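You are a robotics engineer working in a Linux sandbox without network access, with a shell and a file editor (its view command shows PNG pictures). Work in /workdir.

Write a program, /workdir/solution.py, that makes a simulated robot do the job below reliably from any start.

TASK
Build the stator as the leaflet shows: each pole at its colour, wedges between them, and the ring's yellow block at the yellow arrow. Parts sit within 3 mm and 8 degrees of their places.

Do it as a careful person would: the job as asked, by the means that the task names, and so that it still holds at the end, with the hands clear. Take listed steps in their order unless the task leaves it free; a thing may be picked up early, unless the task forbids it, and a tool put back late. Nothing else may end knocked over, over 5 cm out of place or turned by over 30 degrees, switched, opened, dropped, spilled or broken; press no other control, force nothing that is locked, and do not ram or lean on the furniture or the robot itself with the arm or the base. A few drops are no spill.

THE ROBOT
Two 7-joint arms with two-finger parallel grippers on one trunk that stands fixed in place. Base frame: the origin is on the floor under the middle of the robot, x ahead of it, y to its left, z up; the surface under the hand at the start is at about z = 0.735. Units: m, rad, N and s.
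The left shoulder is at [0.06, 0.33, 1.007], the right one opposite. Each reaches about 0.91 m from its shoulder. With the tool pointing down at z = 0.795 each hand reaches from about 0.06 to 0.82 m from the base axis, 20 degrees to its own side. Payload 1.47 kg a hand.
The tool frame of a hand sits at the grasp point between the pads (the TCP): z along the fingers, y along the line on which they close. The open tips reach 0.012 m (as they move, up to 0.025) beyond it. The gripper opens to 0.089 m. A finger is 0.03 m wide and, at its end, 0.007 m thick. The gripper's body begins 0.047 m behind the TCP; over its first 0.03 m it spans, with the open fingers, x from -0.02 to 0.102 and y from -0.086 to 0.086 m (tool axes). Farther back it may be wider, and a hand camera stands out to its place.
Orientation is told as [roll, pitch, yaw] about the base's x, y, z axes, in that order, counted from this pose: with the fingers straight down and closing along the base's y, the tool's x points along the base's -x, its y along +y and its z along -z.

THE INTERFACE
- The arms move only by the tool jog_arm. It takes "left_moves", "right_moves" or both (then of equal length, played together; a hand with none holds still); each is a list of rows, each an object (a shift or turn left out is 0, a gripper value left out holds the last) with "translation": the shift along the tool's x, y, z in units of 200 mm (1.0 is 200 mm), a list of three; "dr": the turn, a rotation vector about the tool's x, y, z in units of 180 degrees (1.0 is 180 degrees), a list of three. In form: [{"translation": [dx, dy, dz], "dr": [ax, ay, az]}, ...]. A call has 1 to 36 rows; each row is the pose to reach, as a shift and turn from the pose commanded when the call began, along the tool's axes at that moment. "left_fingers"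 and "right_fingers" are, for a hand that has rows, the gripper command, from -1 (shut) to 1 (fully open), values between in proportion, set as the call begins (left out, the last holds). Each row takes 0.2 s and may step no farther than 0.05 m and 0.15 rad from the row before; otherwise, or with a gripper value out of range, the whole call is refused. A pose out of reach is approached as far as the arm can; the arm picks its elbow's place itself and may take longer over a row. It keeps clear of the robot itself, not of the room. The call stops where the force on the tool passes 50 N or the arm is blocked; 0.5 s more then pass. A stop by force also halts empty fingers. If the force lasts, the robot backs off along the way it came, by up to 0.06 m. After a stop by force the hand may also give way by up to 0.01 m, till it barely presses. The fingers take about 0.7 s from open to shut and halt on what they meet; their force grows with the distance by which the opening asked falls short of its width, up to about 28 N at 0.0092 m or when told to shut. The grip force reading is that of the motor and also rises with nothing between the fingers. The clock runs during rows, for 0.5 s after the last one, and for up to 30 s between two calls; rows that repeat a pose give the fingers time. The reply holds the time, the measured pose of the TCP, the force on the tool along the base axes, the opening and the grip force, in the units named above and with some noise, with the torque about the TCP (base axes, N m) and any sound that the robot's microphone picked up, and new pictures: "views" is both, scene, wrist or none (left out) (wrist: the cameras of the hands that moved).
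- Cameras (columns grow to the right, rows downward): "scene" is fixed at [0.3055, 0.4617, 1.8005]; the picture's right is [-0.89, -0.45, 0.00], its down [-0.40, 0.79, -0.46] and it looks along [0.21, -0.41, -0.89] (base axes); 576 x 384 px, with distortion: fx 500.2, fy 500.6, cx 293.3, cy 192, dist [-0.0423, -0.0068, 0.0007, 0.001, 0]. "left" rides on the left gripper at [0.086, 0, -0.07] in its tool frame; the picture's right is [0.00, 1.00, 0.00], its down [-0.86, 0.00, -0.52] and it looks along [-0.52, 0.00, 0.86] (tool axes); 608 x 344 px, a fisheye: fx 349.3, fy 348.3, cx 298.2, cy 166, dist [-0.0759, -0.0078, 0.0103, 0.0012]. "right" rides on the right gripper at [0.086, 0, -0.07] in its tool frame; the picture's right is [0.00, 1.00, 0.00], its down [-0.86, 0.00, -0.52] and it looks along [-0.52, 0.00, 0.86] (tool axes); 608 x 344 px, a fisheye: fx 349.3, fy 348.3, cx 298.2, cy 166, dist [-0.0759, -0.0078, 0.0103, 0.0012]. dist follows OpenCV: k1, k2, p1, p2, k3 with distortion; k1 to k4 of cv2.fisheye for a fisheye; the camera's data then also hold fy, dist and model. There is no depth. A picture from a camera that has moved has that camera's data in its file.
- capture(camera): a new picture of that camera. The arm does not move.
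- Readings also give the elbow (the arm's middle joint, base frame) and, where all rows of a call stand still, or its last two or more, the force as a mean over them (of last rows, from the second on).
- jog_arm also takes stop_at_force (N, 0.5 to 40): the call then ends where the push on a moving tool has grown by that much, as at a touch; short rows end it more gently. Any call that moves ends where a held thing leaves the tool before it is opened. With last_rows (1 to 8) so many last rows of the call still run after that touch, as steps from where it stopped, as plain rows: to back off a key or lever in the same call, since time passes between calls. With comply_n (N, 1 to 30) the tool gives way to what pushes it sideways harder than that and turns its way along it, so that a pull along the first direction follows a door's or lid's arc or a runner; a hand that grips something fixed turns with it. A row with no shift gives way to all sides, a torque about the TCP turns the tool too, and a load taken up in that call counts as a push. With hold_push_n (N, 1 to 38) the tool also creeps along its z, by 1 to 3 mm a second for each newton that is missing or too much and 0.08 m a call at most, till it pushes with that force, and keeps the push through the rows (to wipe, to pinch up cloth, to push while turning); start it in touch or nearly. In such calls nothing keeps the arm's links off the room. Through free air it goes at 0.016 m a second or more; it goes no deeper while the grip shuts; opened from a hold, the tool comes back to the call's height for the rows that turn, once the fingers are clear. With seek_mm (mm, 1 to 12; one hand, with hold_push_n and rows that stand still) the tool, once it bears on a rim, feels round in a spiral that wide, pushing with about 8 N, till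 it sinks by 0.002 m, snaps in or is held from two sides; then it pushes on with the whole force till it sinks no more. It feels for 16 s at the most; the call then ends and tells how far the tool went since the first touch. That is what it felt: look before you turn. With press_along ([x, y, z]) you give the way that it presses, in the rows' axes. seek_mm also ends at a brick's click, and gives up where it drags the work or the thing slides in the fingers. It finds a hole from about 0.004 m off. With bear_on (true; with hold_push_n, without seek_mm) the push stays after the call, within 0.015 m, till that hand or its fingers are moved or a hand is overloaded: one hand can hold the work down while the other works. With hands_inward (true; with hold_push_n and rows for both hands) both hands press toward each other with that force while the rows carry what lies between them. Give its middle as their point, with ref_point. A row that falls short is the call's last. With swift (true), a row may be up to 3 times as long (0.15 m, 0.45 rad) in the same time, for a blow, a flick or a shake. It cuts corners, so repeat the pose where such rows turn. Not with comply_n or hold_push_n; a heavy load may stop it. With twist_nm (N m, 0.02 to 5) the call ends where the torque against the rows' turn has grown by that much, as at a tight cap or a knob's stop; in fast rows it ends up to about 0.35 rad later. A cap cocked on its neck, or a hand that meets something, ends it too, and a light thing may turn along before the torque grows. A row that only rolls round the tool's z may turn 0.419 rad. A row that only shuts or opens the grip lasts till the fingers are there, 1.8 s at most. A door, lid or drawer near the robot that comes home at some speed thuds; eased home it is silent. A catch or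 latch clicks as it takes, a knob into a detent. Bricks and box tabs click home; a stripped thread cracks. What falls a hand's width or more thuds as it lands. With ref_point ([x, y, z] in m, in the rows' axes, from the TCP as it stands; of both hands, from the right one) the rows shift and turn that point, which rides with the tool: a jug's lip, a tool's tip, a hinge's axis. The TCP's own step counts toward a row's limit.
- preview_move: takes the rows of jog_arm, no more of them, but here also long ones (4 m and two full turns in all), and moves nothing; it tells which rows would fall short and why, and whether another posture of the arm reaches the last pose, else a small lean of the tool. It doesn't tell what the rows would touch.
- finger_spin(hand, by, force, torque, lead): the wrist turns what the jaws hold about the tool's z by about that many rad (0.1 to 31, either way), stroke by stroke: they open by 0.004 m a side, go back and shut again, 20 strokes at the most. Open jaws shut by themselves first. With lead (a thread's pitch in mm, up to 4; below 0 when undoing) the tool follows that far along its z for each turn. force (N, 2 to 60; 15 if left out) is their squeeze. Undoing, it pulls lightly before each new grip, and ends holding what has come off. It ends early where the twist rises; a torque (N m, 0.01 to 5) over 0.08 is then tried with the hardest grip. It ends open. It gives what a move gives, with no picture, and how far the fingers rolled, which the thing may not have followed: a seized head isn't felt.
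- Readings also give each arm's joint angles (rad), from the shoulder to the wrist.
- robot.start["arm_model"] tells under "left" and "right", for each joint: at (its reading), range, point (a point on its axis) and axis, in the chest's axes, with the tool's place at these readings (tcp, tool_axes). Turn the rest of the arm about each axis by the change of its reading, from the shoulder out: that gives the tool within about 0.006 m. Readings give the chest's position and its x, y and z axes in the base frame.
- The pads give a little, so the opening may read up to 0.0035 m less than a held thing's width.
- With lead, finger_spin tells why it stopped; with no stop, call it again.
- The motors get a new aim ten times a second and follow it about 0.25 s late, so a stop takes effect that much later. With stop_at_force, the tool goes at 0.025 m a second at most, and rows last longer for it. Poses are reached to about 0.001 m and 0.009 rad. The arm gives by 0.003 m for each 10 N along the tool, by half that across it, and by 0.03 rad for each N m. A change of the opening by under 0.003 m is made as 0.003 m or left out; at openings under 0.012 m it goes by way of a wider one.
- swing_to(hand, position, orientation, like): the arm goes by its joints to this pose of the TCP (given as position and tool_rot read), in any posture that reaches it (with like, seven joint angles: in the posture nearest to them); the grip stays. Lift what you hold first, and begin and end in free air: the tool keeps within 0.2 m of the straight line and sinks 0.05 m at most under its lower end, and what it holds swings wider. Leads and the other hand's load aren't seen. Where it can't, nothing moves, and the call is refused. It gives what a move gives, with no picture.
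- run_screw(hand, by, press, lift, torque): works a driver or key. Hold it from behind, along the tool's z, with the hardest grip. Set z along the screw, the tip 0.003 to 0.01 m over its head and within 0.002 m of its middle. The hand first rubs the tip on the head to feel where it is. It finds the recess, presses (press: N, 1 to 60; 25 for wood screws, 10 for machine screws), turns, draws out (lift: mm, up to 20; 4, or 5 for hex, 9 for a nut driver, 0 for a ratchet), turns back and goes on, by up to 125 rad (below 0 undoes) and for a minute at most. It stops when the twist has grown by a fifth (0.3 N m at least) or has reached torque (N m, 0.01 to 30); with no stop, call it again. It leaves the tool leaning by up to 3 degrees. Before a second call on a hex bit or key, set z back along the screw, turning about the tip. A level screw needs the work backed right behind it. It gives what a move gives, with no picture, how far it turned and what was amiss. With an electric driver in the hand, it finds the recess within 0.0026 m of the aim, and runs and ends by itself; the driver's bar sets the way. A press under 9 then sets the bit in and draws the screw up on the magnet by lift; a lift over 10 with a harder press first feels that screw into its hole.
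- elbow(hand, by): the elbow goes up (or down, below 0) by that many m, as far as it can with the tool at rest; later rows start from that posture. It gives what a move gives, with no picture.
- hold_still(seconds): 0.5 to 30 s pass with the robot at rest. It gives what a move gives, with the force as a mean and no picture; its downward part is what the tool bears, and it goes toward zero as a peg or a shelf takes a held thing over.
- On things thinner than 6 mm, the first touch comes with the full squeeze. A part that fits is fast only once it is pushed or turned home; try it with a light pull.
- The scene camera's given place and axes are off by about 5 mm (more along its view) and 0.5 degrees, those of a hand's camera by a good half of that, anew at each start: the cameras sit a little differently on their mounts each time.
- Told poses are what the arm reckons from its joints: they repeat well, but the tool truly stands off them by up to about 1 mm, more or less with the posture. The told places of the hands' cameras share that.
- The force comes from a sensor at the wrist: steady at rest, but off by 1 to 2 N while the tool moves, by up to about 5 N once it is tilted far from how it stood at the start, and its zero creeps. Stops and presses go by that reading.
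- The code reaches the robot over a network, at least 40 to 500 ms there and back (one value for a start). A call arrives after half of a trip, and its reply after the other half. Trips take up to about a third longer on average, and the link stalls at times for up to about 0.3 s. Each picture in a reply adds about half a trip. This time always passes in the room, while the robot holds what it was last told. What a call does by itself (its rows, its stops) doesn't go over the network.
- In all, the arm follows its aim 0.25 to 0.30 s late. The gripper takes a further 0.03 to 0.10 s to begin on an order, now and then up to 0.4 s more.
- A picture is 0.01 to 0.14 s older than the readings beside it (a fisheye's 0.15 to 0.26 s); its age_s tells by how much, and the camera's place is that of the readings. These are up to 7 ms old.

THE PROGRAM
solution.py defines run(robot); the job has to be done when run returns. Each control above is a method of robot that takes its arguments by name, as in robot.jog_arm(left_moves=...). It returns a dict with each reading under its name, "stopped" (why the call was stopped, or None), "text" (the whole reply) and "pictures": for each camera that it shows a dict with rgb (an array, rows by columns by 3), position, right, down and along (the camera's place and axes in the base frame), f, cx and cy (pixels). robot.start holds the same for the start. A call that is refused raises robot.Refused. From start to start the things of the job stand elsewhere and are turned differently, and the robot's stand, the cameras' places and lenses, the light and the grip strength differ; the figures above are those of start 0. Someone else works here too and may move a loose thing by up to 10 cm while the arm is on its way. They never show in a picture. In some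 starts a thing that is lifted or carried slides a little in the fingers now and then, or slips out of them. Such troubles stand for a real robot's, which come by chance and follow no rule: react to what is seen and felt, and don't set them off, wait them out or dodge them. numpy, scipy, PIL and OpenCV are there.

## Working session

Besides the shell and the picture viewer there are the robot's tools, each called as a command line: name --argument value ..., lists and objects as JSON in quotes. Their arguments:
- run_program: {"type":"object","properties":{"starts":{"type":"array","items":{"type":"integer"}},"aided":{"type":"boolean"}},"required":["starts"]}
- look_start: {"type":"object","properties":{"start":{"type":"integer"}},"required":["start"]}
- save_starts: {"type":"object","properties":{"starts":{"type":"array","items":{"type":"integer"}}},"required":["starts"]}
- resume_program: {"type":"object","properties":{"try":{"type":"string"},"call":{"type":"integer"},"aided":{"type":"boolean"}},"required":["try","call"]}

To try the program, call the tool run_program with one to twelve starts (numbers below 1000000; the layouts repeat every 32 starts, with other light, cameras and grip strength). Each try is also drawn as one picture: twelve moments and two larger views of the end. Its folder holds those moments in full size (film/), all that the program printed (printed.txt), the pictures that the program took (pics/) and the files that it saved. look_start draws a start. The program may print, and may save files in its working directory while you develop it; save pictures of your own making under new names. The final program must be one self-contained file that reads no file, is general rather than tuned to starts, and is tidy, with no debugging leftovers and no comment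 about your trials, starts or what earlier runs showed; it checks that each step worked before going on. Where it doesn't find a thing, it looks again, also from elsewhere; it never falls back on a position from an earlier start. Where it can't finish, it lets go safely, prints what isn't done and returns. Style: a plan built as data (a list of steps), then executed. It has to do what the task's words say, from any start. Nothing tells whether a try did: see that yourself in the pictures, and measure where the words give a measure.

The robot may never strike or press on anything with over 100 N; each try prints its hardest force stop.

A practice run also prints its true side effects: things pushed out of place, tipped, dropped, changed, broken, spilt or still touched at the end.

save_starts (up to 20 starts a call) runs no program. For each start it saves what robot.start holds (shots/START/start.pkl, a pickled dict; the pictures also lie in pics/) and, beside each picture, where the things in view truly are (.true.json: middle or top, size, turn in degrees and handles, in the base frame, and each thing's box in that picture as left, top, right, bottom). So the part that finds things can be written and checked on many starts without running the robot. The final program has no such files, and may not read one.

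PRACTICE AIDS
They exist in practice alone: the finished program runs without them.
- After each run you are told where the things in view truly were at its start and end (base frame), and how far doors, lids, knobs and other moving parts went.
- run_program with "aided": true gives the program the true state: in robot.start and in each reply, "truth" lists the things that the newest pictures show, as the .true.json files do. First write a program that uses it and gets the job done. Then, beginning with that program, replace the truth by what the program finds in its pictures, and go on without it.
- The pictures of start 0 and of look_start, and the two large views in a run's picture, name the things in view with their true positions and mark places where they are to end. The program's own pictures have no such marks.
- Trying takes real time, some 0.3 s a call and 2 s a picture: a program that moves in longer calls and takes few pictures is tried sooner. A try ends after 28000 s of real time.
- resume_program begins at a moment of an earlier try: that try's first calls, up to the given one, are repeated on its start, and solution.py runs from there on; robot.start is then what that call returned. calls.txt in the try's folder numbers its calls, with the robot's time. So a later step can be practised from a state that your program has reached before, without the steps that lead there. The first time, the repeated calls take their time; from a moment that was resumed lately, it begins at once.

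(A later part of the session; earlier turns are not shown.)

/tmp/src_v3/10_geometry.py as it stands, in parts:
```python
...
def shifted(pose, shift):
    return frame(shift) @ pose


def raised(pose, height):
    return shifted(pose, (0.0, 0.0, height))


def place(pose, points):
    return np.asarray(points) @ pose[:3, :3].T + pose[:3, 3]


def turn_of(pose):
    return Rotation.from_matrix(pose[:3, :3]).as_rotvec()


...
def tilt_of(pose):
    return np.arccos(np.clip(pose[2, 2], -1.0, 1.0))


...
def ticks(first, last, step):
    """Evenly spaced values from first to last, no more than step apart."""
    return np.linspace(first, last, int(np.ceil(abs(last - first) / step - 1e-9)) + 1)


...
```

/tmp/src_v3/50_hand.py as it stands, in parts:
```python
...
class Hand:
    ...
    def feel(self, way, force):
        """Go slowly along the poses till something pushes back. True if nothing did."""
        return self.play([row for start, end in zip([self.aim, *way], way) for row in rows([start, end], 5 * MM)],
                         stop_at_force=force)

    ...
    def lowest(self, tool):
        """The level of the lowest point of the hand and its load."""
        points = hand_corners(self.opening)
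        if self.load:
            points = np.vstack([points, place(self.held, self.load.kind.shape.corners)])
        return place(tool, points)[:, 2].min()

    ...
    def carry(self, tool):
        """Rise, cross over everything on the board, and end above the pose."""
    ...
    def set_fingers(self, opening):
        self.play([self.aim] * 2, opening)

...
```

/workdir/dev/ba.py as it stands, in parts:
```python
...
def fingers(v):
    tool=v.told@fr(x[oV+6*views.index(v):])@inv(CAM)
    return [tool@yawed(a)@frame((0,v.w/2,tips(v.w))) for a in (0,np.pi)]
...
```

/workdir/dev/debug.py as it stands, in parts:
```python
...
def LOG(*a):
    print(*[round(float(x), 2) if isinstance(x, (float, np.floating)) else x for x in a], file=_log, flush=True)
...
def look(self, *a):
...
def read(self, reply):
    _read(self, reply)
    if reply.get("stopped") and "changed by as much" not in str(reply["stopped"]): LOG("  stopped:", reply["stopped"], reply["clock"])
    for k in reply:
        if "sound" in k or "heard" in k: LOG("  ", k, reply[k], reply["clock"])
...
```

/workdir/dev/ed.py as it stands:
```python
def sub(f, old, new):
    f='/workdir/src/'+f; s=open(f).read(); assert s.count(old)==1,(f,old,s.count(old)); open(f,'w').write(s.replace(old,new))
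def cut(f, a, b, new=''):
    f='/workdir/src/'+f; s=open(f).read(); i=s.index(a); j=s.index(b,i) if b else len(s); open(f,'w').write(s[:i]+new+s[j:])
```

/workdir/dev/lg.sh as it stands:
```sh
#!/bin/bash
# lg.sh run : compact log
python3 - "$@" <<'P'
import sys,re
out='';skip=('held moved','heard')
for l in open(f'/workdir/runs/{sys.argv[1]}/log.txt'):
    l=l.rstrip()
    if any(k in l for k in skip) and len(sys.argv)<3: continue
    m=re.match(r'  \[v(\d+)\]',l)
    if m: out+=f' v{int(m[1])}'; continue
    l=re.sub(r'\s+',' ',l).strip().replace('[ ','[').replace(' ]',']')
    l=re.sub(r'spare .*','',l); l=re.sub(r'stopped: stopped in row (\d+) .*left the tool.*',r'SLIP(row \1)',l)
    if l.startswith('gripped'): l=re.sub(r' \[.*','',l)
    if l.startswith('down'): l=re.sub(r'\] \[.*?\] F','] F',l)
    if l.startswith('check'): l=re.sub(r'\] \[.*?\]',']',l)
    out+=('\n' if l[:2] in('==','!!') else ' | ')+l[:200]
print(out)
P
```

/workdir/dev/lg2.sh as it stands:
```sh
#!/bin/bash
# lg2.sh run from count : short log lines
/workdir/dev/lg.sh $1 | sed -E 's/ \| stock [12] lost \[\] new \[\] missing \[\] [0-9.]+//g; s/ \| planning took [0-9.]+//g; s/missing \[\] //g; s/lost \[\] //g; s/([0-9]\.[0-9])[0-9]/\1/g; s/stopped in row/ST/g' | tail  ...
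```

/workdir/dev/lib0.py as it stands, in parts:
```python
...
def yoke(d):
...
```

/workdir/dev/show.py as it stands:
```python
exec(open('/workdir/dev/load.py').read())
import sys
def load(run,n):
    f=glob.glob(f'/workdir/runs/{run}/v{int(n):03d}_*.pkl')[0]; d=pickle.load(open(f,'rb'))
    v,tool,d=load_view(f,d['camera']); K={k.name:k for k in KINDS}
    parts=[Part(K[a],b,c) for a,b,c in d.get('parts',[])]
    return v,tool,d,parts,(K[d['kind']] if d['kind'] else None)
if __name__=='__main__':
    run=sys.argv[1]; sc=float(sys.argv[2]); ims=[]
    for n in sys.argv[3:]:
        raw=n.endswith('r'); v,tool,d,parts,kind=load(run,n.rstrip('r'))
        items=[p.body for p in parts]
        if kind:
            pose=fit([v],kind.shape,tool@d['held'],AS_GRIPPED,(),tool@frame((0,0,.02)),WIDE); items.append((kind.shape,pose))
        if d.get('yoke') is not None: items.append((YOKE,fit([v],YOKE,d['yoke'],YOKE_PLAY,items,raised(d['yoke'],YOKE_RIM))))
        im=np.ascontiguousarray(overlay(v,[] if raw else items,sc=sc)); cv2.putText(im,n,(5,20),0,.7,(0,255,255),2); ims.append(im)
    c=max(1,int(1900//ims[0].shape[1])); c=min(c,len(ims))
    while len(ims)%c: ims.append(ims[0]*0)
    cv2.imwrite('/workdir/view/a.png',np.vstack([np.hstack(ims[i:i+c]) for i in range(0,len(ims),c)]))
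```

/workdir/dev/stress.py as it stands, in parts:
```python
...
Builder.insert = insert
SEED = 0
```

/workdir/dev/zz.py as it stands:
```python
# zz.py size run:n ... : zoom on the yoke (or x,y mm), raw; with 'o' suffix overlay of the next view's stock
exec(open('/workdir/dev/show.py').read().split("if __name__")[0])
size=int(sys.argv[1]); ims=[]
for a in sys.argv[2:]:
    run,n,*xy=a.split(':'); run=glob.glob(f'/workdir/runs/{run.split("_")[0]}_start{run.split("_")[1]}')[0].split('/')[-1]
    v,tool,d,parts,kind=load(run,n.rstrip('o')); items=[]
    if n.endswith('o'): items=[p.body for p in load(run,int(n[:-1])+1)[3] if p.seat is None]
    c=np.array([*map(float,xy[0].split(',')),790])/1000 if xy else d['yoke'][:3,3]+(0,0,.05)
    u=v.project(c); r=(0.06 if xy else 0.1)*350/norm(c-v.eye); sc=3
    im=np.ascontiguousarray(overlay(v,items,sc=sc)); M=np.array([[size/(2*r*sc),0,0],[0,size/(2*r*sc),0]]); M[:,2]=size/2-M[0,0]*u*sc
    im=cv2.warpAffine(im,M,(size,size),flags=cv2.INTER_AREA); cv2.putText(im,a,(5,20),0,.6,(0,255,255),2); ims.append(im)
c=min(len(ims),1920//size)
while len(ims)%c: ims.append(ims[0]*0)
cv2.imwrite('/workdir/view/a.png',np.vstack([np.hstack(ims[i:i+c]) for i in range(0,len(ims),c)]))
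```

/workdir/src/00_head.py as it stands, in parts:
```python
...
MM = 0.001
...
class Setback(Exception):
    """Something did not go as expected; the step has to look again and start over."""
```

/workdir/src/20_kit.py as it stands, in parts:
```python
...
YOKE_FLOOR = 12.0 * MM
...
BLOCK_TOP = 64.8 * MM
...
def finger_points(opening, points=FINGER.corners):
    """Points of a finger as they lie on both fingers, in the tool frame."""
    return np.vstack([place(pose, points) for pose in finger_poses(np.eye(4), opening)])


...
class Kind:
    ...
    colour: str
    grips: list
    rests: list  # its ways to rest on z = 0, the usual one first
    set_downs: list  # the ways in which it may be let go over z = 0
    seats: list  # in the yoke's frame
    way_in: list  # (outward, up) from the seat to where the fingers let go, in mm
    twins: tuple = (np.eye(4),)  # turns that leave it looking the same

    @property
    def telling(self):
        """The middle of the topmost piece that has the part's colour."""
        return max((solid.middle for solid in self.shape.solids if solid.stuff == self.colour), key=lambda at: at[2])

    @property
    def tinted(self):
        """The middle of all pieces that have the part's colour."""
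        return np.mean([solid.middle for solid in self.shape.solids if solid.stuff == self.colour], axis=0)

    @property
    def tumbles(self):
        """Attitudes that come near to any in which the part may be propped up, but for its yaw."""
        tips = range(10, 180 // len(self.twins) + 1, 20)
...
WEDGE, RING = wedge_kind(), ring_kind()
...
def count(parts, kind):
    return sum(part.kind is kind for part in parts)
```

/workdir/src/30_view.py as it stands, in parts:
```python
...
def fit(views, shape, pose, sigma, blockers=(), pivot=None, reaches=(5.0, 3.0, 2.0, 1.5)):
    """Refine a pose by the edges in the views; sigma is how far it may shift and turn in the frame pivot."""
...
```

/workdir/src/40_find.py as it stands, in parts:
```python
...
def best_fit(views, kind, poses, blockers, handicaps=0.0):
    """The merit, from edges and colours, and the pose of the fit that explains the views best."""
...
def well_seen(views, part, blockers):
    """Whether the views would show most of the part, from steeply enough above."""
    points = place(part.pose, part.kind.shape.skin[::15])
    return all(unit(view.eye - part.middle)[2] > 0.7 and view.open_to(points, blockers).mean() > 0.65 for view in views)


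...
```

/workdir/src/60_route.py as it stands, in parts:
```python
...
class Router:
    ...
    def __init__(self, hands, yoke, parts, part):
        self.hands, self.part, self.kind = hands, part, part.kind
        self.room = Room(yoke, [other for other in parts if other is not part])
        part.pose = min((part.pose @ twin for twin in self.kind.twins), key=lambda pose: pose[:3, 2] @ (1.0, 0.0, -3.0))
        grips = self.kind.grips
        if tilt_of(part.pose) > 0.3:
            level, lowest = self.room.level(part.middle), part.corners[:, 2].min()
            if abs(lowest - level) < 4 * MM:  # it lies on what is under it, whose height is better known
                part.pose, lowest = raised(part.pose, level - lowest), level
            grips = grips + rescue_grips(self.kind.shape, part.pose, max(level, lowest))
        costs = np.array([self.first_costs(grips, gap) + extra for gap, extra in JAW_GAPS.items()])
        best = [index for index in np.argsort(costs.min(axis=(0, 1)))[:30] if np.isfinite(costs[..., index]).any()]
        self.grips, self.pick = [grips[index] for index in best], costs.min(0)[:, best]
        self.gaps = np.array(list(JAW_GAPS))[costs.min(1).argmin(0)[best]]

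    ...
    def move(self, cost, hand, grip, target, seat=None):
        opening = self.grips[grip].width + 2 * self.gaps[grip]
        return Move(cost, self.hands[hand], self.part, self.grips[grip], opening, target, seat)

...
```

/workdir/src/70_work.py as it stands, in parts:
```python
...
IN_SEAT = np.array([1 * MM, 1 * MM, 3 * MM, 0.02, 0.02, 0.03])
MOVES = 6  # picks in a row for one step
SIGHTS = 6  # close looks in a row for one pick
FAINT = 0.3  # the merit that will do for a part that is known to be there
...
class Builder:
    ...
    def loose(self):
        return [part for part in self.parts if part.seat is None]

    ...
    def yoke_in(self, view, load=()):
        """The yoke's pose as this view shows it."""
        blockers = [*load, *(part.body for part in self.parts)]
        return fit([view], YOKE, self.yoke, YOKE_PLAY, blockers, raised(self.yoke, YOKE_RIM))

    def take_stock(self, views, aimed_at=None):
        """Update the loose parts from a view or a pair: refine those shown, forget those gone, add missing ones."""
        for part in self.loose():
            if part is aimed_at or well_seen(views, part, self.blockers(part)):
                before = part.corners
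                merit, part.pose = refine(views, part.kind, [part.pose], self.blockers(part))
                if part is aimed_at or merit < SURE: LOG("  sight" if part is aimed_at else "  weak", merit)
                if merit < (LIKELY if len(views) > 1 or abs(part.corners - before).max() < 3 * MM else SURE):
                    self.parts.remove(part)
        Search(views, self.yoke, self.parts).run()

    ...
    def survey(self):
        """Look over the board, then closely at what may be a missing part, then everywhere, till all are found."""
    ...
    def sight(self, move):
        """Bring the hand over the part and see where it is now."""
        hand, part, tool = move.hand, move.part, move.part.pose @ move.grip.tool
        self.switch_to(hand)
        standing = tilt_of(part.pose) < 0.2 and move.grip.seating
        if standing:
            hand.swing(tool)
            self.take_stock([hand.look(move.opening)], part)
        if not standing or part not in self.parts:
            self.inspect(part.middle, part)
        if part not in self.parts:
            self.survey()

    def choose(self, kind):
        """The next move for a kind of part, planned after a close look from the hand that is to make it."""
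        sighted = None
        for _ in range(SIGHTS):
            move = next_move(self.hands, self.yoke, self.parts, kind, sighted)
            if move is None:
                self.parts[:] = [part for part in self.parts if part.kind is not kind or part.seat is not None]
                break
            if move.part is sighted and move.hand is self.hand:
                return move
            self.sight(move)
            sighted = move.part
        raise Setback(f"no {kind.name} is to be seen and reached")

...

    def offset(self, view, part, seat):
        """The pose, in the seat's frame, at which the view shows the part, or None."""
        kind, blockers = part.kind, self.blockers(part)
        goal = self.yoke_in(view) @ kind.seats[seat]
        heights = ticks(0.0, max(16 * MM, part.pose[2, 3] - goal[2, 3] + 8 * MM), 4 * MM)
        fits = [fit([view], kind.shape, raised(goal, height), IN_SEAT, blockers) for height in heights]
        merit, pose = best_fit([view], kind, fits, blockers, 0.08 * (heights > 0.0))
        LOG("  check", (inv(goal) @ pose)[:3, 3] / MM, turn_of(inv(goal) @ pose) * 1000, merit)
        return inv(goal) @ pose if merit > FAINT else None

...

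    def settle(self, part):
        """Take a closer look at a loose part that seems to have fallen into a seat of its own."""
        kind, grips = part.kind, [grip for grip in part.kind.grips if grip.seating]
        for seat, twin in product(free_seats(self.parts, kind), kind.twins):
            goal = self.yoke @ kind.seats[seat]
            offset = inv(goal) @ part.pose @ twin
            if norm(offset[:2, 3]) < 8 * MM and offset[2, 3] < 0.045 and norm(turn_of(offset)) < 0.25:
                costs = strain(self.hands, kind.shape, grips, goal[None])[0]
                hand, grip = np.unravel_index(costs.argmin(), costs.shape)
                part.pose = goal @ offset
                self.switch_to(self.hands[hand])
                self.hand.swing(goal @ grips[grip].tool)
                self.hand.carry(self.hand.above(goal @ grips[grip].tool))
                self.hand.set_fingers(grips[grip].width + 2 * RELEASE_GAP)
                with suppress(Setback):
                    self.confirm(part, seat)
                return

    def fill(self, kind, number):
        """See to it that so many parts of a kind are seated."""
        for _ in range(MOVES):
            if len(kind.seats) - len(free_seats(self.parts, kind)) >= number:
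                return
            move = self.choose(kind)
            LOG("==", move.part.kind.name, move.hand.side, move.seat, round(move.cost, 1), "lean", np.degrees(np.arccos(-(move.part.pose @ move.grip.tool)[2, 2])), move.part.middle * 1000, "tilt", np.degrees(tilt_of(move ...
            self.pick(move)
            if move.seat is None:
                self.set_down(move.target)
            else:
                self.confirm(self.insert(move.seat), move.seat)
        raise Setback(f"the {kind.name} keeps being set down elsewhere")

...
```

View /workdir/view/a.png

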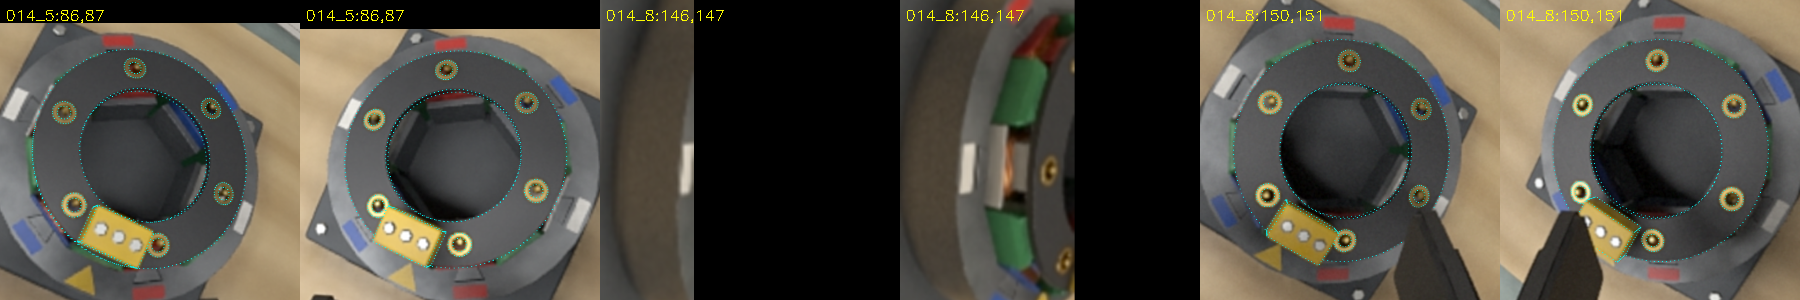

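```bash
cd /workdir; python3 - <<'P'
exec(open('/workdir/dev/ed.py').read())
f='70_work.py'
sub(f,'''            if part is aimed_at or well_seen(views, part, self.blockers(part)):
''','''            if part is aimed_at or (len(views) > 1 or part.upright) and well_seen(views, part, self.blockers(part)):
''')
sub(f,'tilt_of(part.pose) < 0.2 and move.grip.seating','part.upright and move.grip.seating')
sub('20_kit.py','''    @property
    def body(self):''','''    @property
    def upright(self):
        return tilt_of(self.pose) < 0.2

    @property
    def body(self):''')
sub('60_route.py','if tilt_of(part.pose) > 0.3:','if not part.upright:')
sub(f,'''        sighted = None
        for _ in range(SIGHTS):
''','''        if not count(self.loose(), kind):
            self.survey()
        sighted = None
        for _ in range(SIGHTS):
''')
cut(f,'    def offset(self','    def settle(self','''    def is_home(self, part, seat, down=False):
        """Look whether the part sits in its seat; down tells that it has been felt to be at the seat's height."""
        view, kind, blockers = self.hand.look(), part.kind, self.blockers(part)
        goal = self.yoke_in(view) @ kind.seats[seat]
        heights = ticks(0.0, 0.0 if down else max(16 * MM, part.pose[2, 3] - goal[2, 3] + 8 * MM), 4 * MM)
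        play = IN_SEAT * (1, 1, 0.1 if down else 1, 1, 1, 1)
        fits = [fit([view], kind.shape, raised(goal, height), play, blockers) for height in heights]
        merit, pose = best_fit([view], kind, fits, blockers, 0.08 * (heights > 0.0))
        LOG("  check", (inv(goal) @ pose)[:3, 3] / MM, turn_of(inv(goal) @ pose) * 1000, merit)
        if merit < FAINT:
            self.parts.remove(part)
            raise Setback(f"the {kind.name} isn't in its seat")
        offset = inv(goal) @ pose
        part.pose = self.yoke @ kind.seats[seat] @ offset
        miss = (place(offset, kind.shape.middle) - kind.shape.middle) * (1, 1, 1.0 if kind is WEDGE else 0.6)
        return norm(miss) < 2.3 * MM and norm(turn_of(offset)) < 0.1

    def press(self, part):
        """Push a wedge down with the shut fingers. True if they get to where its top is when it is home."""
        hand, hover, opening = self.hand, self.hand.aim, self.hand.opening
        hand.set_fingers(0.0)
        top, home = place(part.pose, (1 * MM, 0.0, BLOCK_TOP)), self.yoke[2, 3] + YOKE_FLOOR + BLOCK_TOP
        tips = place(hand.aim, finger_points(0.0))
        tool = shifted(hand.aim, top - tips[tips[:, 2] < tips[:, 2].min() + 0.3 * MM].mean(0))
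        hand.carry(tool)
        hand.feel([raised(tool, home - top[2] - 4 * MM)], 20.0)
        down = hand.lowest(hand.pose) < home + 1.8 * MM
        LOG("  pressed", (hand.lowest(hand.pose) - home) / MM, hand.force)
        hand.carry(hover)
        hand.set_fingers(opening)
        return down

    def confirm(self, part, seat):
        """See that the part has gone home; a wedge that stands high is pushed."""
        if not (self.is_home(part, seat) or part.kind is WEDGE and self.is_home(part, seat, self.press(part))):
            raise Setback(f"the {part.kind.name} hasn't gone home")
        part.seat = seat

''')
sub(f,'np.degrees(np.arccos(-(move.part.pose @ move.grip.tool)[2, 2]))','np.degrees(np.pi - tilt_of(move.part.pose @ move.grip.tool))')
sub(f,'MOVES = 6 ','MOVES = 8 ')
P
sed -i 's/^SEED = 0/SEED = 0/' dev/stress.py; dev/build.sh dev/debug.py dev/stress.py; python3 dev/undefined.py; export OMP_NUM_THREADS=1; python3 dev/t5.py 6 16 23 29 30 18
```

```text
undefined []
unused ['_']
6 [ 0.7 -0.1] r20 l40 l30 l20* r30 r40 r30 r0 r0 r20 r20 r30 r40(23) r0 4
16 [ 0.7  -0.05] l20 l40(22) l20 l30 l20 l0* l30 l30 r0 r20 r20 r20 r40(17) r10 19
23 [ 0.65 -0.1 ] l20 r40 r30 l20 l10 l0* l30 l30 r0 r0 r0 r0 r20 r0 6
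29 [ 0.7  -0.05] l30 l30 l20 l30 l20 l30 l30 r0 r20 r20 r20 r40(16) r10 15
30 [ 0.7  -0.05] l40 l40(22) l30 l10* l30 l20 l0* l30 l30 r0 r20 r20 r20 r40(16) r10 16
18 [ 0.7  -0.05] l30 l30 l40 l10* l30 l20 l30 l30 r0 r20 r20 r20 r40(16) r10 15
```

run_program --starts '[4,5,6,7,8,11,13,14]'

```text
start 4: the program ran to its end; ended at 1061 s after 474 calls; force stops 0; side effects: none; picture: runs/015_start4/film.png
truly, at the start (base frame, m): red wound pole middle [0.568, 0.115, 0.784], turned -90.0 degrees; green slot wedge middle [0.537, -0.2, 0.78], turned -90.0 degrees; white wound pole middle [0.657, 0.192, 0.784], turned 0.0 degrees; green slot wedge middle [0.537, -0.262, 0.78], turned -90.0 degrees; blue wound pole middle [0.565, 0.19, 0.784], turned 90.0 degrees; green slot wedge middle [0.537, -0.324, 0.78], turned -90.0 degrees; red wound pole middle [0.748, 0.115, 0.784], turned -90.0 degrees; green slot wedge middle [0.602, -0.2, 0.78], turned -90.0 degrees; white wound pole middle [0.738, 0.2, 0.784], turned 75.0 degrees; green slot wedge middle [0.602, -0.262, 0.78], turned -90.0 degrees; blue wound pole middle [0.675, 0.117, 0.784], turned 162.0 degrees; green slot wedge middle [0.602, -0.324, 0.78], turned -90.0 degrees; connection ring middle [0.722, -0.265, 0.767], turned -90.0 degrees; stator yoke middle [0.652, -0.05, 0.775], turned -90.0 degrees; stator kit board middle [0.652, -0.05, 0.757], turned -90.0 degrees
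truly, at the end (base frame, m): red wound pole middle [0.61, -0.074, 0.796], turned 120.0 degrees; green slot wedge middle [0.603, -0.05, 0.792], turned -90.0 degrees; white wound pole middle [0.652, -0.001, 0.796], turned 0.0 degrees; green slot wedge middle [0.676, -0.007, 0.792], turned -31.0 degrees; blue wound pole middle [0.61, -0.025, 0.796], turned 60.0 degrees; green slot wedge middle [0.677, -0.093, 0.792], turned -150.0 degrees; red wound pole middle [0.693, -0.026, 0.796], turned -60.0 degrees; green slot wedge middle [0.701, -0.05, 0.792], turned 90.0 degrees; white wound pole middle [0.653, -0.098, 0.796], turned 179.0 degrees; green slot wedge middle [0.627, -0.006, 0.792], turned 29.0 degrees; blue wound pole middle [0.694, -0.074, 0.796], turned -120.0 degrees; green slot wedge middle [0.628, -0.093, 0.792], turned 150.0 degrees; connection ring middle [0.653, -0.05, 0.835], turned -90.0 degrees
seat white pole 1: the white pole slipped out of the fingers
seat blue pole 1: the blue pole slipped out of the fingers
seat blue pole 2: the blue pole slipped out of the fingers
seat wedge 1: the wedge slipped out of the fingers
seat wedge 3: the wedge slipped out of the fingers
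seat wedge 6: the wedge slipped out of the fingers
The stator is built.

start 5: the program ran to its end; ended at 720 s after 408 calls; force stops 0; side effects: none; picture: runs/015_start5/film.png
truly, at the start (base frame, m): red wound pole middle [0.518, 0.065, 0.784], turned -90.0 degrees; green slot wedge middle [0.487, -0.25, 0.78], turned -90.0 degrees; white wound pole middle [0.607, 0.142, 0.784], turned 0.0 degrees; green slot wedge middle [0.487, -0.312, 0.78], turned -90.0 degrees; blue wound pole middle [0.529, 0.147, 0.784], turned 117.0 degrees; green slot wedge middle [0.487, -0.374, 0.78], turned -90.0 degrees; red wound pole middle [0.694, 0.075, 0.784], turned -100.0 degrees; green slot wedge middle [0.552, -0.25, 0.78], turned -90.0 degrees; white wound pole middle [0.697, 0.142, 0.784], turned 0.0 degrees; green slot wedge middle [0.552, -0.312, 0.78], turned -90.0 degrees; blue wound pole middle [0.605, 0.065, 0.784], turned 90.0 degrees; green slot wedge middle [0.552, -0.374, 0.78], turned -90.0 degrees; connection ring middle [0.672, -0.315, 0.767], turned -90.0 degrees; stator yoke middle [0.602, -0.1, 0.775], turned -90.0 degrees; stator kit board middle [0.602, -0.1, 0.757], turned -90.0 degrees
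truly, at the end (base frame, m): red wound pole middle [0.56, -0.124, 0.796], turned 120.0 degrees; green slot wedge middle [0.553, -0.1, 0.792], turned 90.0 degrees; white wound pole middle [0.602, -0.148, 0.796], turned -180.0 degrees; green slot wedge middle [0.577, -0.143, 0.792], turned 150.0 degrees; blue wound pole middle [0.644, -0.124, 0.796], turned -120.0 degrees; green slot wedge middle [0.577, -0.057, 0.792], turned 30.0 degrees; red wound pole middle [0.644, -0.075, 0.796], turned -60.0 degrees; green slot wedge middle [0.627, -0.143, 0.792], turned -150.0 degrees; white wound pole middle [0.602, -0.051, 0.796], turned 0.0 degrees; green slot wedge middle [0.652, -0.1, 0.792], turned -89.0 degrees; blue wound pole middle [0.56, -0.075, 0.796], turned 60.0 degrees; green slot wedge middle [0.627, -0.057, 0.792], turned -30.0 degrees; connection ring middle [0.602, -0.099, 0.835], turned -90.0 degrees
seat red pole 1: the red pole slipped out of the fingers
seat red pole 2: the red pole slipped out of the fingers
seat red pole 2: the red pole hasn't gone home
seat white pole 2: the white pole slipped out of the fingers
seat blue pole 2: the blue pole slipped out of the fingers
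seat wedge 4: the wedge slipped out of the fingers
seat ring 1: the ring slipped out of the fingers
The stator is built.

start 6: the program ran to its end; ended at 1132 s after 521 calls; force stops 0; side effects: none; picture: runs/015_start6/film.png
truly, at the start (base frame, m): red wound pole middle [0.618, 0.065, 0.784], turned -90.0 degrees; green slot wedge middle [0.587, -0.25, 0.78], turned -90.0 degrees; white wound pole middle [0.707, 0.142, 0.784], turned 0.0 degrees; green slot wedge middle [0.587, -0.312, 0.78], turned -90.0 degrees; blue wound pole middle [0.626, 0.122, 0.784], turned -168.0 degrees; green slot wedge middle [0.587, -0.374, 0.78], turned -90.0 degrees; red wound pole middle [0.808, 0.052, 0.784], turned 137.0 degrees; green slot wedge middle [0.652, -0.25, 0.78], turned -90.0 degrees; white wound pole middle [0.797, 0.142, 0.784], turned 0.0 degrees; green slot wedge middle [0.652, -0.312, 0.78], turned -90.0 degrees; blue wound pole middle [0.723, 0.061, 0.784], turned -167.0 degrees; green slot wedge middle [0.652, -0.374, 0.78], turned -90.0 degrees; connection ring middle [0.772, -0.315, 0.767], turned -90.0 degrees; stator yoke middle [0.702, -0.1, 0.775], turned -90.0 degrees; stator kit board middle [0.702, -0.1, 0.757], turned -90.0 degrees
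truly, at the end (base frame, m): red wound pole middle [0.744, -0.076, 0.796], turned -60.0 degrees; green slot wedge middle [0.677, -0.143, 0.792], turned 150.0 degrees; white wound pole middle [0.702, -0.148, 0.796], turned -180.0 degrees; green slot wedge middle [0.751, -0.1, 0.792], turned 90.0 degrees; blue wound pole middle [0.66, -0.076, 0.796], turned 58.0 degrees; green slot wedge middle [0.728, -0.056, 0.792], turned -30.0 degrees; red wound pole middle [0.66, -0.124, 0.796], turned 120.0 degrees; green slot wedge middle [0.727, -0.143, 0.792], turned -150.0 degrees; white wound pole middle [0.703, -0.052, 0.796], turned 2.0 degrees; green slot wedge middle [0.677, -0.057, 0.792], turned 29.0 degrees; blue wound pole middle [0.744, -0.124, 0.796], turned -120.0 degrees; green slot wedge middle [0.652, -0.1, 0.792], turned 90.0 degrees; connection ring middle [0.703, -0.1, 0.835], turned -90.0 degrees
seat red pole 2: the red pole slipped out of the fingers
seat white pole 2: the white pole slipped out of the fingers
seat blue pole 1: the blue pole slipped out of the fingers
seat blue pole 2: the blue pole slipped out of the fingers
seat wedge 2: the wedge slipped out of the fingers
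seat wedge 3: the wedge slipped out of the fingers
seat wedge 5: the wedge slipped out of the fingers
seat wedge 6: the wedge slipped out of the fingers
seat ring 1: the ring slipped out of the fingers
The stator is built.

start 7: the program ran to its end; ended at 1116 s after 539 calls; force stops 0; side effects: none; picture: runs/015_start7/film.png
truly, at the start (base frame, m): red wound pole middle [0.568, 0.265, 0.784], turned -90.0 degrees; green slot wedge middle [0.537, -0.05, 0.78], turned -90.0 degrees; white wound pole middle [0.657, 0.342, 0.784], turned 0.0 degrees; green slot wedge middle [0.537, -0.112, 0.78], turned -90.0 degrees; blue wound pole middle [0.565, 0.34, 0.784], turned 90.0 degrees; green slot wedge middle [0.537, -0.174, 0.78], turned -90.0 degrees; red wound pole middle [0.748, 0.265, 0.784], turned -90.0 degrees; green slot wedge middle [0.602, -0.05, 0.78], turned -90.0 degrees; white wound pole middle [0.76, 0.339, 0.784], turned 27.0 degrees; green slot wedge middle [0.602, -0.112, 0.78], turned -90.0 degrees; blue wound pole middle [0.675, 0.25, 0.784], turned -164.0 degrees; green slot wedge middle [0.602, -0.174, 0.78], turned -90.0 degrees; connection ring middle [0.722, -0.115, 0.767], turned -90.0 degrees; stator yoke middle [0.652, 0.1, 0.775], turned -90.0 degrees; stator kit board middle [0.652, 0.1, 0.757], turned -90.0 degrees
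truly, at the end (base frame, m): red wound pole middle [0.61, 0.076, 0.796], turned 120.0 degrees; green slot wedge middle [0.603, 0.1, 0.792], turned 90.0 degrees; white wound pole middle [0.652, 0.052, 0.796], turned 180.0 degrees; green slot wedge middle [0.627, 0.143, 0.792], turned 30.0 degrees; blue wound pole middle [0.61, 0.124, 0.796], turned 60.0 degrees; green slot wedge middle [0.702, 0.1, 0.792], turned -90.0 degrees; red wound pole middle [0.694, 0.124, 0.796], turned -60.0 degrees; green slot wedge middle [0.627, 0.057, 0.792], turned 150.0 degrees; white wound pole middle [0.652, 0.149, 0.796], turned 0.0 degrees; green slot wedge middle [0.676, 0.057, 0.792], turned 30.0 degrees; blue wound pole middle [0.693, 0.076, 0.796], turned -120.0 degrees; green slot wedge middle [0.677, 0.143, 0.792], turned -30.0 degrees; connection ring middle [0.653, 0.1, 0.835], turned -90.0 degrees
seat red pole 1: the red pole slipped out of the fingers
seat white pole 1: the white pole slipped out of the fingers
seat white pole 1: the fingers met something on their way to the white pole
seat white pole 1: the fingers met something on their way to the white pole
seat white pole 1: the white pole slipped out of the fingers
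seat white pole 2: the white pole slipped out of the fingers
seat blue pole 2: the blue pole slipped out of the fingers
seat wedge 1: the wedge slipped out of the fingers
seat wedge 3: the wedge slipped out of the fingers
seat wedge 5: the wedge slipped out of the fingers
seat wedge 6: the wedge slipped out of the fingers
seat ring 1: the ring slipped out of the fingers
The stator is built.

start 8: the program ran to its end; ended at 1808 s after 846 calls; force stops 0; side effects: none; picture: runs/015_start8/film.png
truly, at the start (base frame, m): red wound pole middle [0.534, 0.178, 0.784], turned -5.0 degrees; green slot wedge middle [0.487, -0.15, 0.78], turned -90.0 degrees; white wound pole middle [0.607, 0.242, 0.784], turned 0.0 degrees; green slot wedge middle [0.487, -0.212, 0.78], turned -90.0 degrees; blue wound pole middle [0.515, 0.24, 0.784], turned 90.0 degrees; green slot wedge middle [0.487, -0.274, 0.78], turned -90.0 degrees; red wound pole middle [0.698, 0.165, 0.784], turned -90.0 degrees; green slot wedge middle [0.552, -0.15, 0.78], turned -90.0 degrees; white wound pole middle [0.681, 0.224, 0.784], turned 46.0 degrees; green slot wedge middle [0.552, -0.212, 0.78], turned -90.0 degrees; blue wound pole middle [0.605, 0.165, 0.784], turned 90.0 degrees; green slot wedge middle [0.552, -0.274, 0.78], turned -90.0 degrees; connection ring middle [0.672, -0.215, 0.767], turned -90.0 degrees; stator yoke middle [0.602, 0.0, 0.775], turned -90.0 degrees; stator kit board middle [0.602, 0.0, 0.757], turned -90.0 degrees
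truly, at the end (base frame, m): red wound pole middle [0.644, 0.025, 0.796], turned -60.0 degrees; green slot wedge middle [0.577, -0.043, 0.792], turned -29.0 degrees; white wound pole middle [0.602, -0.048, 0.796], turned -180.0 degrees; green slot wedge middle [0.577, 0.043, 0.792], turned -150.0 degrees; blue wound pole middle [0.561, 0.024, 0.796], turned 60.0 degrees; green slot wedge middle [0.626, 0.044, 0.792], turned -30.0 degrees; red wound pole middle [0.561, -0.024, 0.796], turned 121.0 degrees; green slot wedge middle [0.552, 0.0, 0.792], turned 90.0 degrees; white wound pole middle [0.602, 0.049, 0.796], turned 0.0 degrees; green slot wedge middle [0.652, 0.0, 0.792], turned 90.0 degrees; blue wound pole middle [0.644, -0.024, 0.796], turned -119.0 degrees; green slot wedge middle [0.627, -0.043, 0.792], turned -149.0 degrees; connection ring middle [0.602, 0.001, 0.835], turned -90.0 degrees
seat red pole 1: the red pole slipped out of the fingers
seat white pole 1: the white pole slipped out of the fingers
seat blue pole 1: the blue pole slipped out of the fingers
seat blue pole 1: the blue pole slipped out of the fingers
seat blue pole 1: the blue pole slipped out of the fingers
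seat blue pole 2: the blue pole slipped out of the fingers
seat blue pole 2: the fingers met something on their way to the blue pole
seat blue pole 2: the fingers met something on their way to the blue pole
seat blue pole 2: the fingers met something on their way to the blue pole
seat blue pole 2: the fingers met something on their way to the blue pole
seat blue pole 2: the fingers met something on their way to the blue pole
seat wedge 1: the wedge slipped out of the fingers
seat wedge 2: the wedge slipped out of the fingers
seat wedge 3: the wedge slipped out of the fingers
seat wedge 4: the wedge slipped out of the fingers
seat wedge 4: the wedge doesn't go in
seat wedge 5: the wedge slipped out of the fingers
seat wedge 6: the wedge slipped out of the fingers
seat wedge 6: the fingers missed the wedge
seat wedge 6: the fingers missed the wedge
seat wedge 6: the wedge slipped out of the fingers
seat wedge 6: the wedge slipped out of the fingers
seat ring 1: the ring slipped out of the fingers
seat ring 1: the right hand didn't get there (out of reach)
The stator is built.

start 11: the program ran to its end; ended at 1938 s after 560 calls; force stops 0; side effects: none; picture: runs/015_start11/film.png
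truly, at the start (base frame, m): red wound pole middle [0.568, 0.265, 0.784], turned -90.0 degrees; green slot wedge middle [0.537, -0.05, 0.78], turned -90.0 degrees; white wound pole middle [0.657, 0.342, 0.784], turned 0.0 degrees; green slot wedge middle [0.537, -0.112, 0.78], turned -90.0 degrees; blue wound pole middle [0.565, 0.34, 0.784], turned 90.0 degrees; green slot wedge middle [0.537, -0.174, 0.78], turned -90.0 degrees; red wound pole middle [0.748, 0.265, 0.784], turned -90.0 degrees; green slot wedge middle [0.602, -0.05, 0.78], turned -90.0 degrees; white wound pole middle [0.766, 0.351, 0.784], turned -155.0 degrees; green slot wedge middle [0.602, -0.112, 0.78], turned -90.0 degrees; blue wound pole middle [0.655, 0.265, 0.784], turned 90.0 degrees; green slot wedge middle [0.602, -0.174, 0.78], turned -90.0 degrees; connection ring middle [0.722, -0.115, 0.767], turned -90.0 degrees; stator yoke middle [0.652, 0.1, 0.775], turned -90.0 degrees
truly, at the end (base frame, m): red wound pole middle [0.611, 0.076, 0.796], turned 120.0 degrees; green slot wedge middle [0.603, 0.1, 0.792], turned 91.0 degrees; white wound pole middle [0.652, 0.148, 0.796], turned 0.0 degrees; green slot wedge middle [0.676, 0.057, 0.792], turned 30.0 degrees; blue wound pole middle [0.694, 0.076, 0.796], turned -120.0 degrees; green slot wedge middle [0.677, 0.143, 0.792], turned -31.0 degrees; red wound pole middle [0.694, 0.124, 0.796], turned -60.0 degrees; green slot wedge middle [0.627, 0.057, 0.792], turned 150.0 degrees; white wound pole middle [0.652, 0.052, 0.796], turned -180.0 degrees; green slot wedge middle [0.702, 0.1, 0.792], turned -90.0 degrees; blue wound pole middle [0.61, 0.125, 0.796], turned 60.0 degrees; green slot wedge middle [0.627, 0.143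, 0.792], turned 30.0 degrees; connection ring middle [0.609, 0.002, 0.79], turned -41.0 degrees
seat wedge 1: the wedge slipped out of the fingers
seat wedge 2: the wedge slipped out of the fingers
seat ring 1: the ring slipped out of the fingers
seat ring 1: no ring is to be seen and reached
seat ring 1: no ring is to be seen and reached
seat ring 1: no ring is to be seen and reached
seat ring 1: no ring is to be seen and reached
seat ring 1: no ring is to be seen and reached
seat ring 1: no ring is to be seen and reached
seat ring 1: no ring is to be seen and reached
seat ring 1: no ring is to be seen and reached
seat ring 1: no ring is to be seen and reached
Not done: seat ring 1

start 13: the program ran to its end; ended at 562 s after 301 calls; force stops 0; side effects: none; picture: runs/015_start13/film.png
truly, at the start (base frame, m): red wound pole middle [0.568, 0.265, 0.784], turned -90.0 degrees; green slot wedge middle [0.537, -0.05, 0.78], turned -90.0 degrees; white wound pole middle [0.657, 0.342, 0.784], turned 0.0 degrees; green slot wedge middle [0.537, -0.112, 0.78], turned -90.0 degrees; blue wound pole middle [0.565, 0.34, 0.784], turned 90.0 degrees; green slot wedge middle [0.537, -0.174, 0.78], turned -90.0 degrees; red wound pole middle [0.748, 0.265, 0.784], turned -90.0 degrees; green slot wedge middle [0.602, -0.05, 0.78], turned -90.0 degrees; white wound pole middle [0.761, 0.36, 0.784], turned 53.0 degrees; green slot wedge middle [0.602, -0.112, 0.78], turned -90.0 degrees; blue wound pole middle [0.666, 0.284, 0.784], turned 87.0 degrees; green slot wedge middle [0.602, -0.174, 0.78], turned -90.0 degrees; connection ring middle [0.722, -0.115, 0.767], turned -90.0 degrees; stator yoke middle [0.652, 0.1, 0.775], turned -90.0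 degrees; stator kit board middle [0.652, 0.1, 0.757], turned -90.0 degrees
truly, at the end (base frame, m): red wound pole middle [0.61, 0.076, 0.796], turned 120.0 degrees; green slot wedge middle [0.627, 0.143, 0.792], turned 30.0 degrees; white wound pole middle [0.652, 0.051, 0.796], turned -180.0 degrees; green slot wedge middle [0.602, 0.1, 0.792], turned 89.0 degrees; blue wound pole middle [0.694, 0.076, 0.796], turned -120.0 degrees; green slot wedge middle [0.702, 0.1, 0.792], turned -90.0 degrees; red wound pole middle [0.694, 0.125, 0.796], turned -60.0 degrees; green slot wedge middle [0.628, 0.058, 0.792], turned 150.0 degrees; white wound pole middle [0.652, 0.148, 0.796], turned 1.0 degrees; green slot wedge middle [0.677, 0.144, 0.792], turned -30.0 degrees; blue wound pole middle [0.61, 0.124, 0.796], turned 60.0 degrees; green slot wedge middle [0.677, 0.057, 0.792], turned -150.0 degrees; connection ring middle [0.653, 0.1, 0.835], turned -90.0 degrees
seat blue pole 1: the blue pole slipped out of the fingers
seat blue pole 2: the blue pole slipped out of the fingers
seat ring 1: the ring slipped out of the fingers
The stator is built.

start 14: the program ran to its end; ended at 868 s after 484 calls; force stops 1, the hardest at 50 N; side effects: none; picture: runs/015_start14/film.png
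truly, at the start (base frame, m): red wound pole middle [0.526, 0.181, 0.784], turned 92.0 degrees; green slot wedge middle [0.487, -0.15, 0.78], turned -90.0 degrees; white wound pole middle [0.607, 0.242, 0.784], turned 0.0 degrees; green slot wedge middle [0.487, -0.212, 0.78], turned -90.0 degrees; blue wound pole middle [0.515, 0.24, 0.784], turned 90.0 degrees; green slot wedge middle [0.487, -0.274, 0.78], turned -90.0 degrees; red wound pole middle [0.698, 0.165, 0.784], turned -90.0 degrees; green slot wedge middle [0.552, -0.15, 0.78], turned -90.0 degrees; white wound pole middle [0.715, 0.236, 0.784], turned 40.0 degrees; green slot wedge middle [0.552, -0.212, 0.78], turned -90.0 degrees; blue wound pole middle [0.614, 0.176, 0.784], turned 163.0 degrees; green slot wedge middle [0.552, -0.274, 0.78], turned -90.0 degrees; connection ring middle [0.672, -0.215, 0.767], turned -90.0 degrees; stator yoke middle [0.602, 0.0, 0.775], turned -90.0 degrees
truly, at the end (base frame, m): red wound pole middle [0.56, -0.024, 0.796], turned 120.0 degrees; green slot wedge middle [0.487, -0.15, 0.78], turned -90.0 degrees; white wound pole middle [0.602, -0.048, 0.796], turned 180.0 degrees; green slot wedge middle [0.487, -0.212, 0.78], turned -90.0 degrees; blue wound pole middle [0.602, 0.027, 0.775], turned -4.0 degrees; green slot wedge middle [0.487, -0.274, 0.78], turned -90.0 degrees; red wound pole middle [0.644, 0.025, 0.796], turned -61.0 degrees; green slot wedge middle [0.552, -0.15, 0.78], turned -90.0 degrees; white wound pole middle [0.531, 0.206, 0.763], turned -31.0 degrees; green slot wedge middle [0.552, -0.212, 0.78], turned -90.0 degrees; blue wound pole middle [0.56, 0.025, 0.796], turned 60.0 degrees; green slot wedge middle [0.552, -0.274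, 0.78], turned -90.0 degrees; connection ring middle [0.672, -0.215, 0.767], turned -90.0 degrees
seat red pole 1: the red pole slipped out of the fingers
seat red pole 1: the red pole slipped out of the fingers
seat red pole 2: the red pole slipped out of the fingers
seat white pole 1: the white pole slipped out of the fingers
seat white pole 2: the white pole slipped out of the fingers
seat white pole 2: the white pole slipped out of the fingers
seat blue pole 1: the blue pole slipped out of the fingers
seat blue pole 2: the blue pole slipped out of the fingers
seat blue pole 2: the blue pole slipped out of the fingers
seat blue pole 2: the blue pole slipped out of the fingers
seat blue pole 2: the fingers met something on their way to the blue pole
seat blue pole 2: the fingers met something on their way to the blue pole
seat blue pole 2: the fingers met something on their way to the blue pole
seat blue pole 2: the fingers met something on their way to the blue pole
seat blue pole 2: no blue pole is to be seen and reached
seat blue pole 2: no blue pole is to be seen and reached
seat blue pole 2: no blue pole is to be seen and reached
Not done: seat blue pole 2, seat wedge 1, seat wedge 2, seat wedge 3, seat wedge 4, seat wedge 5, seat wedge 6, seat ring 1
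```

```bash
cd /workdir; dev/lg2.sh 015_start14 8 30 520
```

```text
!! seat red pole 2: the red pole slipped out of the fingers [695.3 165. 908.2] 123.9 v20 v21 | stock 2 new [('red pole', [655, 160, 764], 88)] 3.5 v22 v23 | sight 0.6
== red pole left None 21.8 lean 15.0 [655.5 160. 764.9] tilt 88.2 gripcost 1.9 gap 6.0 -> [527.6 127.2 763.6] 90 | gripped 31.6 32.9 v24 | in hand 0.6 | stopped: ST 5 (left hand): the force on the tool passed its limit at 50 N (the readings are from after the stop); the commanded pose is now the measured one 161.9 | set down [0.8 1.3 29.6] [0.1 -0.3 0.6] v25 v26 | sight 0.0 | stock 2 lost ['red pole'] new [('red pole', [495, 139, 764], 90)] 3.4 v27 v28 | sight 0.7
== red pole right None 9.6 lean 31.6 [496.4 138.9 763.5] tilt 91.6 gripcost 1.2 gap 6.0 -> [488.4 339.5 746.8] 0 | gripped 31.6 31.9 v29 | in hand 0.6 | set down [-0. 0.1 -1.6] [0.8 -0.3 1.6] v30 | weak 0.5 | weak 0.4 | sight 0.6
== red pole left 0 0.3 lean 0.3 [488.8 340.9 782.8] tilt 0.3 gripcost 0.0 gap 6.0 -> [643.1 25.1 758.5] 0 | gripped 17.9 18.0 v31 | in hand 0.7 | down [1.2 -0.5 42.5] F [-1.8 -0.3 -0.7] True  v32 | in hand 0.6 | down [-0.2 -0.1 0.3] F [-1. 0.5 1.9] False  v33 | check [-0.1 0.1 1.2] 0.6 v34 | sight 0.6
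== white pole left 1 0.3 lean 10.1 [606.9 241.6 784.6] tilt 0.2 gripcost 0.0 gap 6.0 -> [601.2 -48.5 758.6] 0 | gripped 17.9 18.0 | FORCED DROP at row 3 of 25
!! seat white pole 1: the white pole slipped out of the fingers [605.2 159.5 925.9] 272.1 v35 v36 | stock 2 new [('white pole', [632, 256, 763], 90)] 6.7 v37 | sight 0.7
== white pole left 0 0.3 lean 10.1 [715.1 235.9 785.3] tilt 0.2 gripcost 0.0 gap 6.0 -> [600.6 49.2 758.6] 0 | gripped 17.9 18.0 v38 | in hand 0.7 | down [0.2 -0.6 0.9] F [-0.7 0.9 0.3] True  v39 | check [-0.2 -0.5 1.7] 0.6 v40 v41 | sight 0.6
== white pole left None 18.0 lean 0.2 [632. 256.5 762.2] tilt 89.9 gripcost 1.0 gap 6.0 -> [708.8 218.6 761.9] 90 | gripped 33.3 33.3 v42 | in hand 0.6 | set down [-0.5 -0.3 0.7] [-0.6 -0.6 -1.5] v43 v44 | sight 0.7
== white pole left None 9.4 lean 30.4 [709.5 255.8 762.5] tilt 90.4 gripcost 1.2 gap 6.0 -> [709.6 256.3 746.3] 0 | gripped 32.8 33.4 | stopped: stopped (left hand): the held thing left the tool; the commanded pose is now the measured one 370.8
!! seat white pole 2: the white pole slipped out of the fingers [712.5 252.8 921.] 370.8 v45 v46 | stock 2 new [('white pole', [702, 250, 763], 90)] 7.5 v47 v48 | sight 0.6
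== white pole left None 16.1 lean 30.0 [701.9 250.4 762.2] tilt 90.0 gripcost 4.2 gap 6.0 -> [709.2 213.3 746.3] 0 | gripped 21.6 22.1 v49 | in hand 0.7 | set down [0.2 -0.3 1.4] [-0.7 -2.4 -0.3] v50 | sight 0.6
== white pole left 1 0.7 lean 10.2 [709.3 213.4 785.5] tilt 0.2 gripcost 0.2 gap 6.0 -> [601.2 -48.5 758.6] 0 | gripped 14.0 14.0 | SLIP(row 4)
!! seat white pole 2: the white pole slipped out of the fingers [713.9 214.6 926.3] 430.9 v51 v52 | stock 2 new [('white pole', [710, 213, 785], 0)] 2.2 v53 | sight 0.6
== white pole left 1 0.8 lean 20.0 [709.6 212.7 785.] tilt 0.0 gripcost 0.3 gap 6.0 -> [601.2 -48.5 758.6] 0 | gripped 14.0 14.0 v54 | in hand 0.7 | down [0.1 0.1 -0.6] F [0.8 -0.2 0.5] True  v55 | check [-0.4 0.1 0.5] 0.5 v56 | sight 0.7
== blue pole left 0 0.1 lean 0.2 [515.1 240.1 784.3] tilt 0.2 gripcost 0.0 gap 6.0 -> [558.4 24.5 758.7] 0 | gripped 17.9 18.0 | FORCED DROP at row 9 of 8
!! seat blue pole 1: the blue pole slipped out of the fingers [562.8 21.8 924.] 482.7 v57 v58 | stock 2 new [('blue pole', [611, 0, 775], 90)] 1.6 v59 v60 | sight 0.6
== blue pole left None 25.1 lean 15.0 [611.3 0.2 775.] tilt 89.9 gripcost 5.0 gap 6.0 -> [451.5 297.2 763.6] 90 | gripped 66.1 64.8 v61 | in hand 0.5 | set down [0.2 0.4 0.3] [0.2 0.4 -1.8] v62 | sight 0.7
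== blue pole left 0 0.2 lean 0.0 [611. 174.6 784.3] tilt 0.0 gripcost 0.0 gap 6.0 -> [558.4 24.5 758.7] 0 | gripped 17.9 18.0 v63 | in hand 0.6 | down [0.4 0. -0.2] F [0.1 -0.1 0.3] True  v64 | check [-0.1 -0.3 1.] 0.5 v65 v66 | sight 0.5
== blue pole left None 8.8 lean 29.8 [489.6 297.6 763.1] tilt 89.8 gripcost 1.2 gap 6.0 -> [533.3 255.4 746.7] 0 | gripped 31.9 31.9 | SLIP(row 2)
!! seat blue pole 2: the blue pole slipped out of the fingers [533.3 268.2 880.1] 583.7 v67 v68 | stock 2 new [('blue pole', [534, 254, 785], 0)] 1.6 v69 | sight 0.7
== blue pole left 1 0.2 lean 10.0 [534.2 254.1 785.] tilt 0.0 gripcost 0.0 gap 6.0 -> [643.4 -23.8 758.5] 0 | gripped 17.9 18.0 | FORCED DROP at row 15 of 17
!! seat blue pole 2: the blue pole slipped out of the fingers [640.8 -22.4 926.2] 612.6 v70 v71 | stock 2 new [('blue pole', [606, 13, 795], 33)] 14.0 v72 v73 | sight 0.6
== blue pole left 1 1.4 lean 6.6 [606.4 13.1 795.] tilt 33.3 gripcost 0.4 gap 6.0 -> [643.4 -23.8 758.5] 0 | gripped 19.9 18.0 | SLIP(row 3)
!! seat blue pole 2: the blue pole slipped out of the fingers [603. 27.5 925.3] 651.0 v74 v75 | stock 2 new [('blue pole', [607, 13, 794], 35)] 15.5 v76 v77 | sight 0.6
== blue pole left None 18.3 lean 0.0 [606.9 13.3 794.6] tilt 35.0 gripcost 6.0 gap 6.0 -> [533. 297.9 746.7] 0
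!! seat blue pole 2: the fingers met something on their way to the blue pole [603.4 31.2 857.] 687.1 v78 v79 v80 v81 | sight 0.6
== blue pole left None 18.5 lean 0.0 [606.8 13.2 794.5] tilt 35.2 gripcost 6.0 gap 6.0 -> [533. 297.9 746.7] 0
!! seat blue pole 2: the fingers met something on their way to the blue pole [603.3 31.2 857.1] 714.9 v82 v83 v84 v85 | sight 0.5
== blue pole right None 18.4 lean 0.0 [605.8 12.6 789.6] tilt 37.1 gripcost 6.0 gap 6.0 -> [533.7 212.8 746.7] 0
!! seat blue pole 2: the fingers met something on their way to the blue pole [602.3 32.3 856.3] 745.0 v86 v87 v88 v89 | sight 0.6
```

```bash
cd /workdir; dev/lg2.sh 015_start14 38 30 520; export OMP_NUM_THREADS=1; python3 dev/zz.py 380 015_14:23:560,150 015_14:24:540,130 015_14:76o 015_14:88o 015_14:92o
```

```text
== blue pole right None 18.5 lean 0.0 [605.9 13.1 794.1] tilt 37.1 gripcost 6.0 gap 6.0 -> [534. 212.4 746.7] 0
!! seat blue pole 2: the fingers met something on their way to the blue pole [602.2 33.3 855.2] 772.2 v90 v91 v92 v93 | sight 0.7
== blue pole right None 20.4 lean 0.0 [605.6 14.1 793.3] tilt 39.7 gripcost 6.0 gap 6.0 -> [533.7 212.8 746.7] 0 | gripped 20.4 17.6 v94 | in hand 0.0 | set down [0.5 -0. -14.8] [1.4 -1.5 -0.4] v95 | sight 0.0 | stock 1 lost ['blue pole'] new [] missing ['blue pole'] 0.1 v96 v97 | stock 2 new [] missing ['blue pole'] 6.4 v98 | stock 1 new [] missing ['blue pole'] 0.0 v99 | stock 1 new [] missing ['blue pole'] 0.2 v100 v101 | stock 2 new [('blue pole', [601, 28, 777], 90)] 1.0
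!! seat blue pole 2: no blue pole is to be seen and reached [599. -17.7 911.8] 850.0 v102 v103 | stock 2 new [('blue pole', [601, 27, 774], 90)] 1.1
!! seat blue pole 2: no blue pole is to be seen and reached [590.1 -72.8 911.7] 856.4 v104 v105 | stock 2 new [('blue pole', [601, 27, 775], 90)] 1.5
!! seat blue pole 2: no blue pole is to be seen and reached [577. -126.8 911.4] 863.2
```

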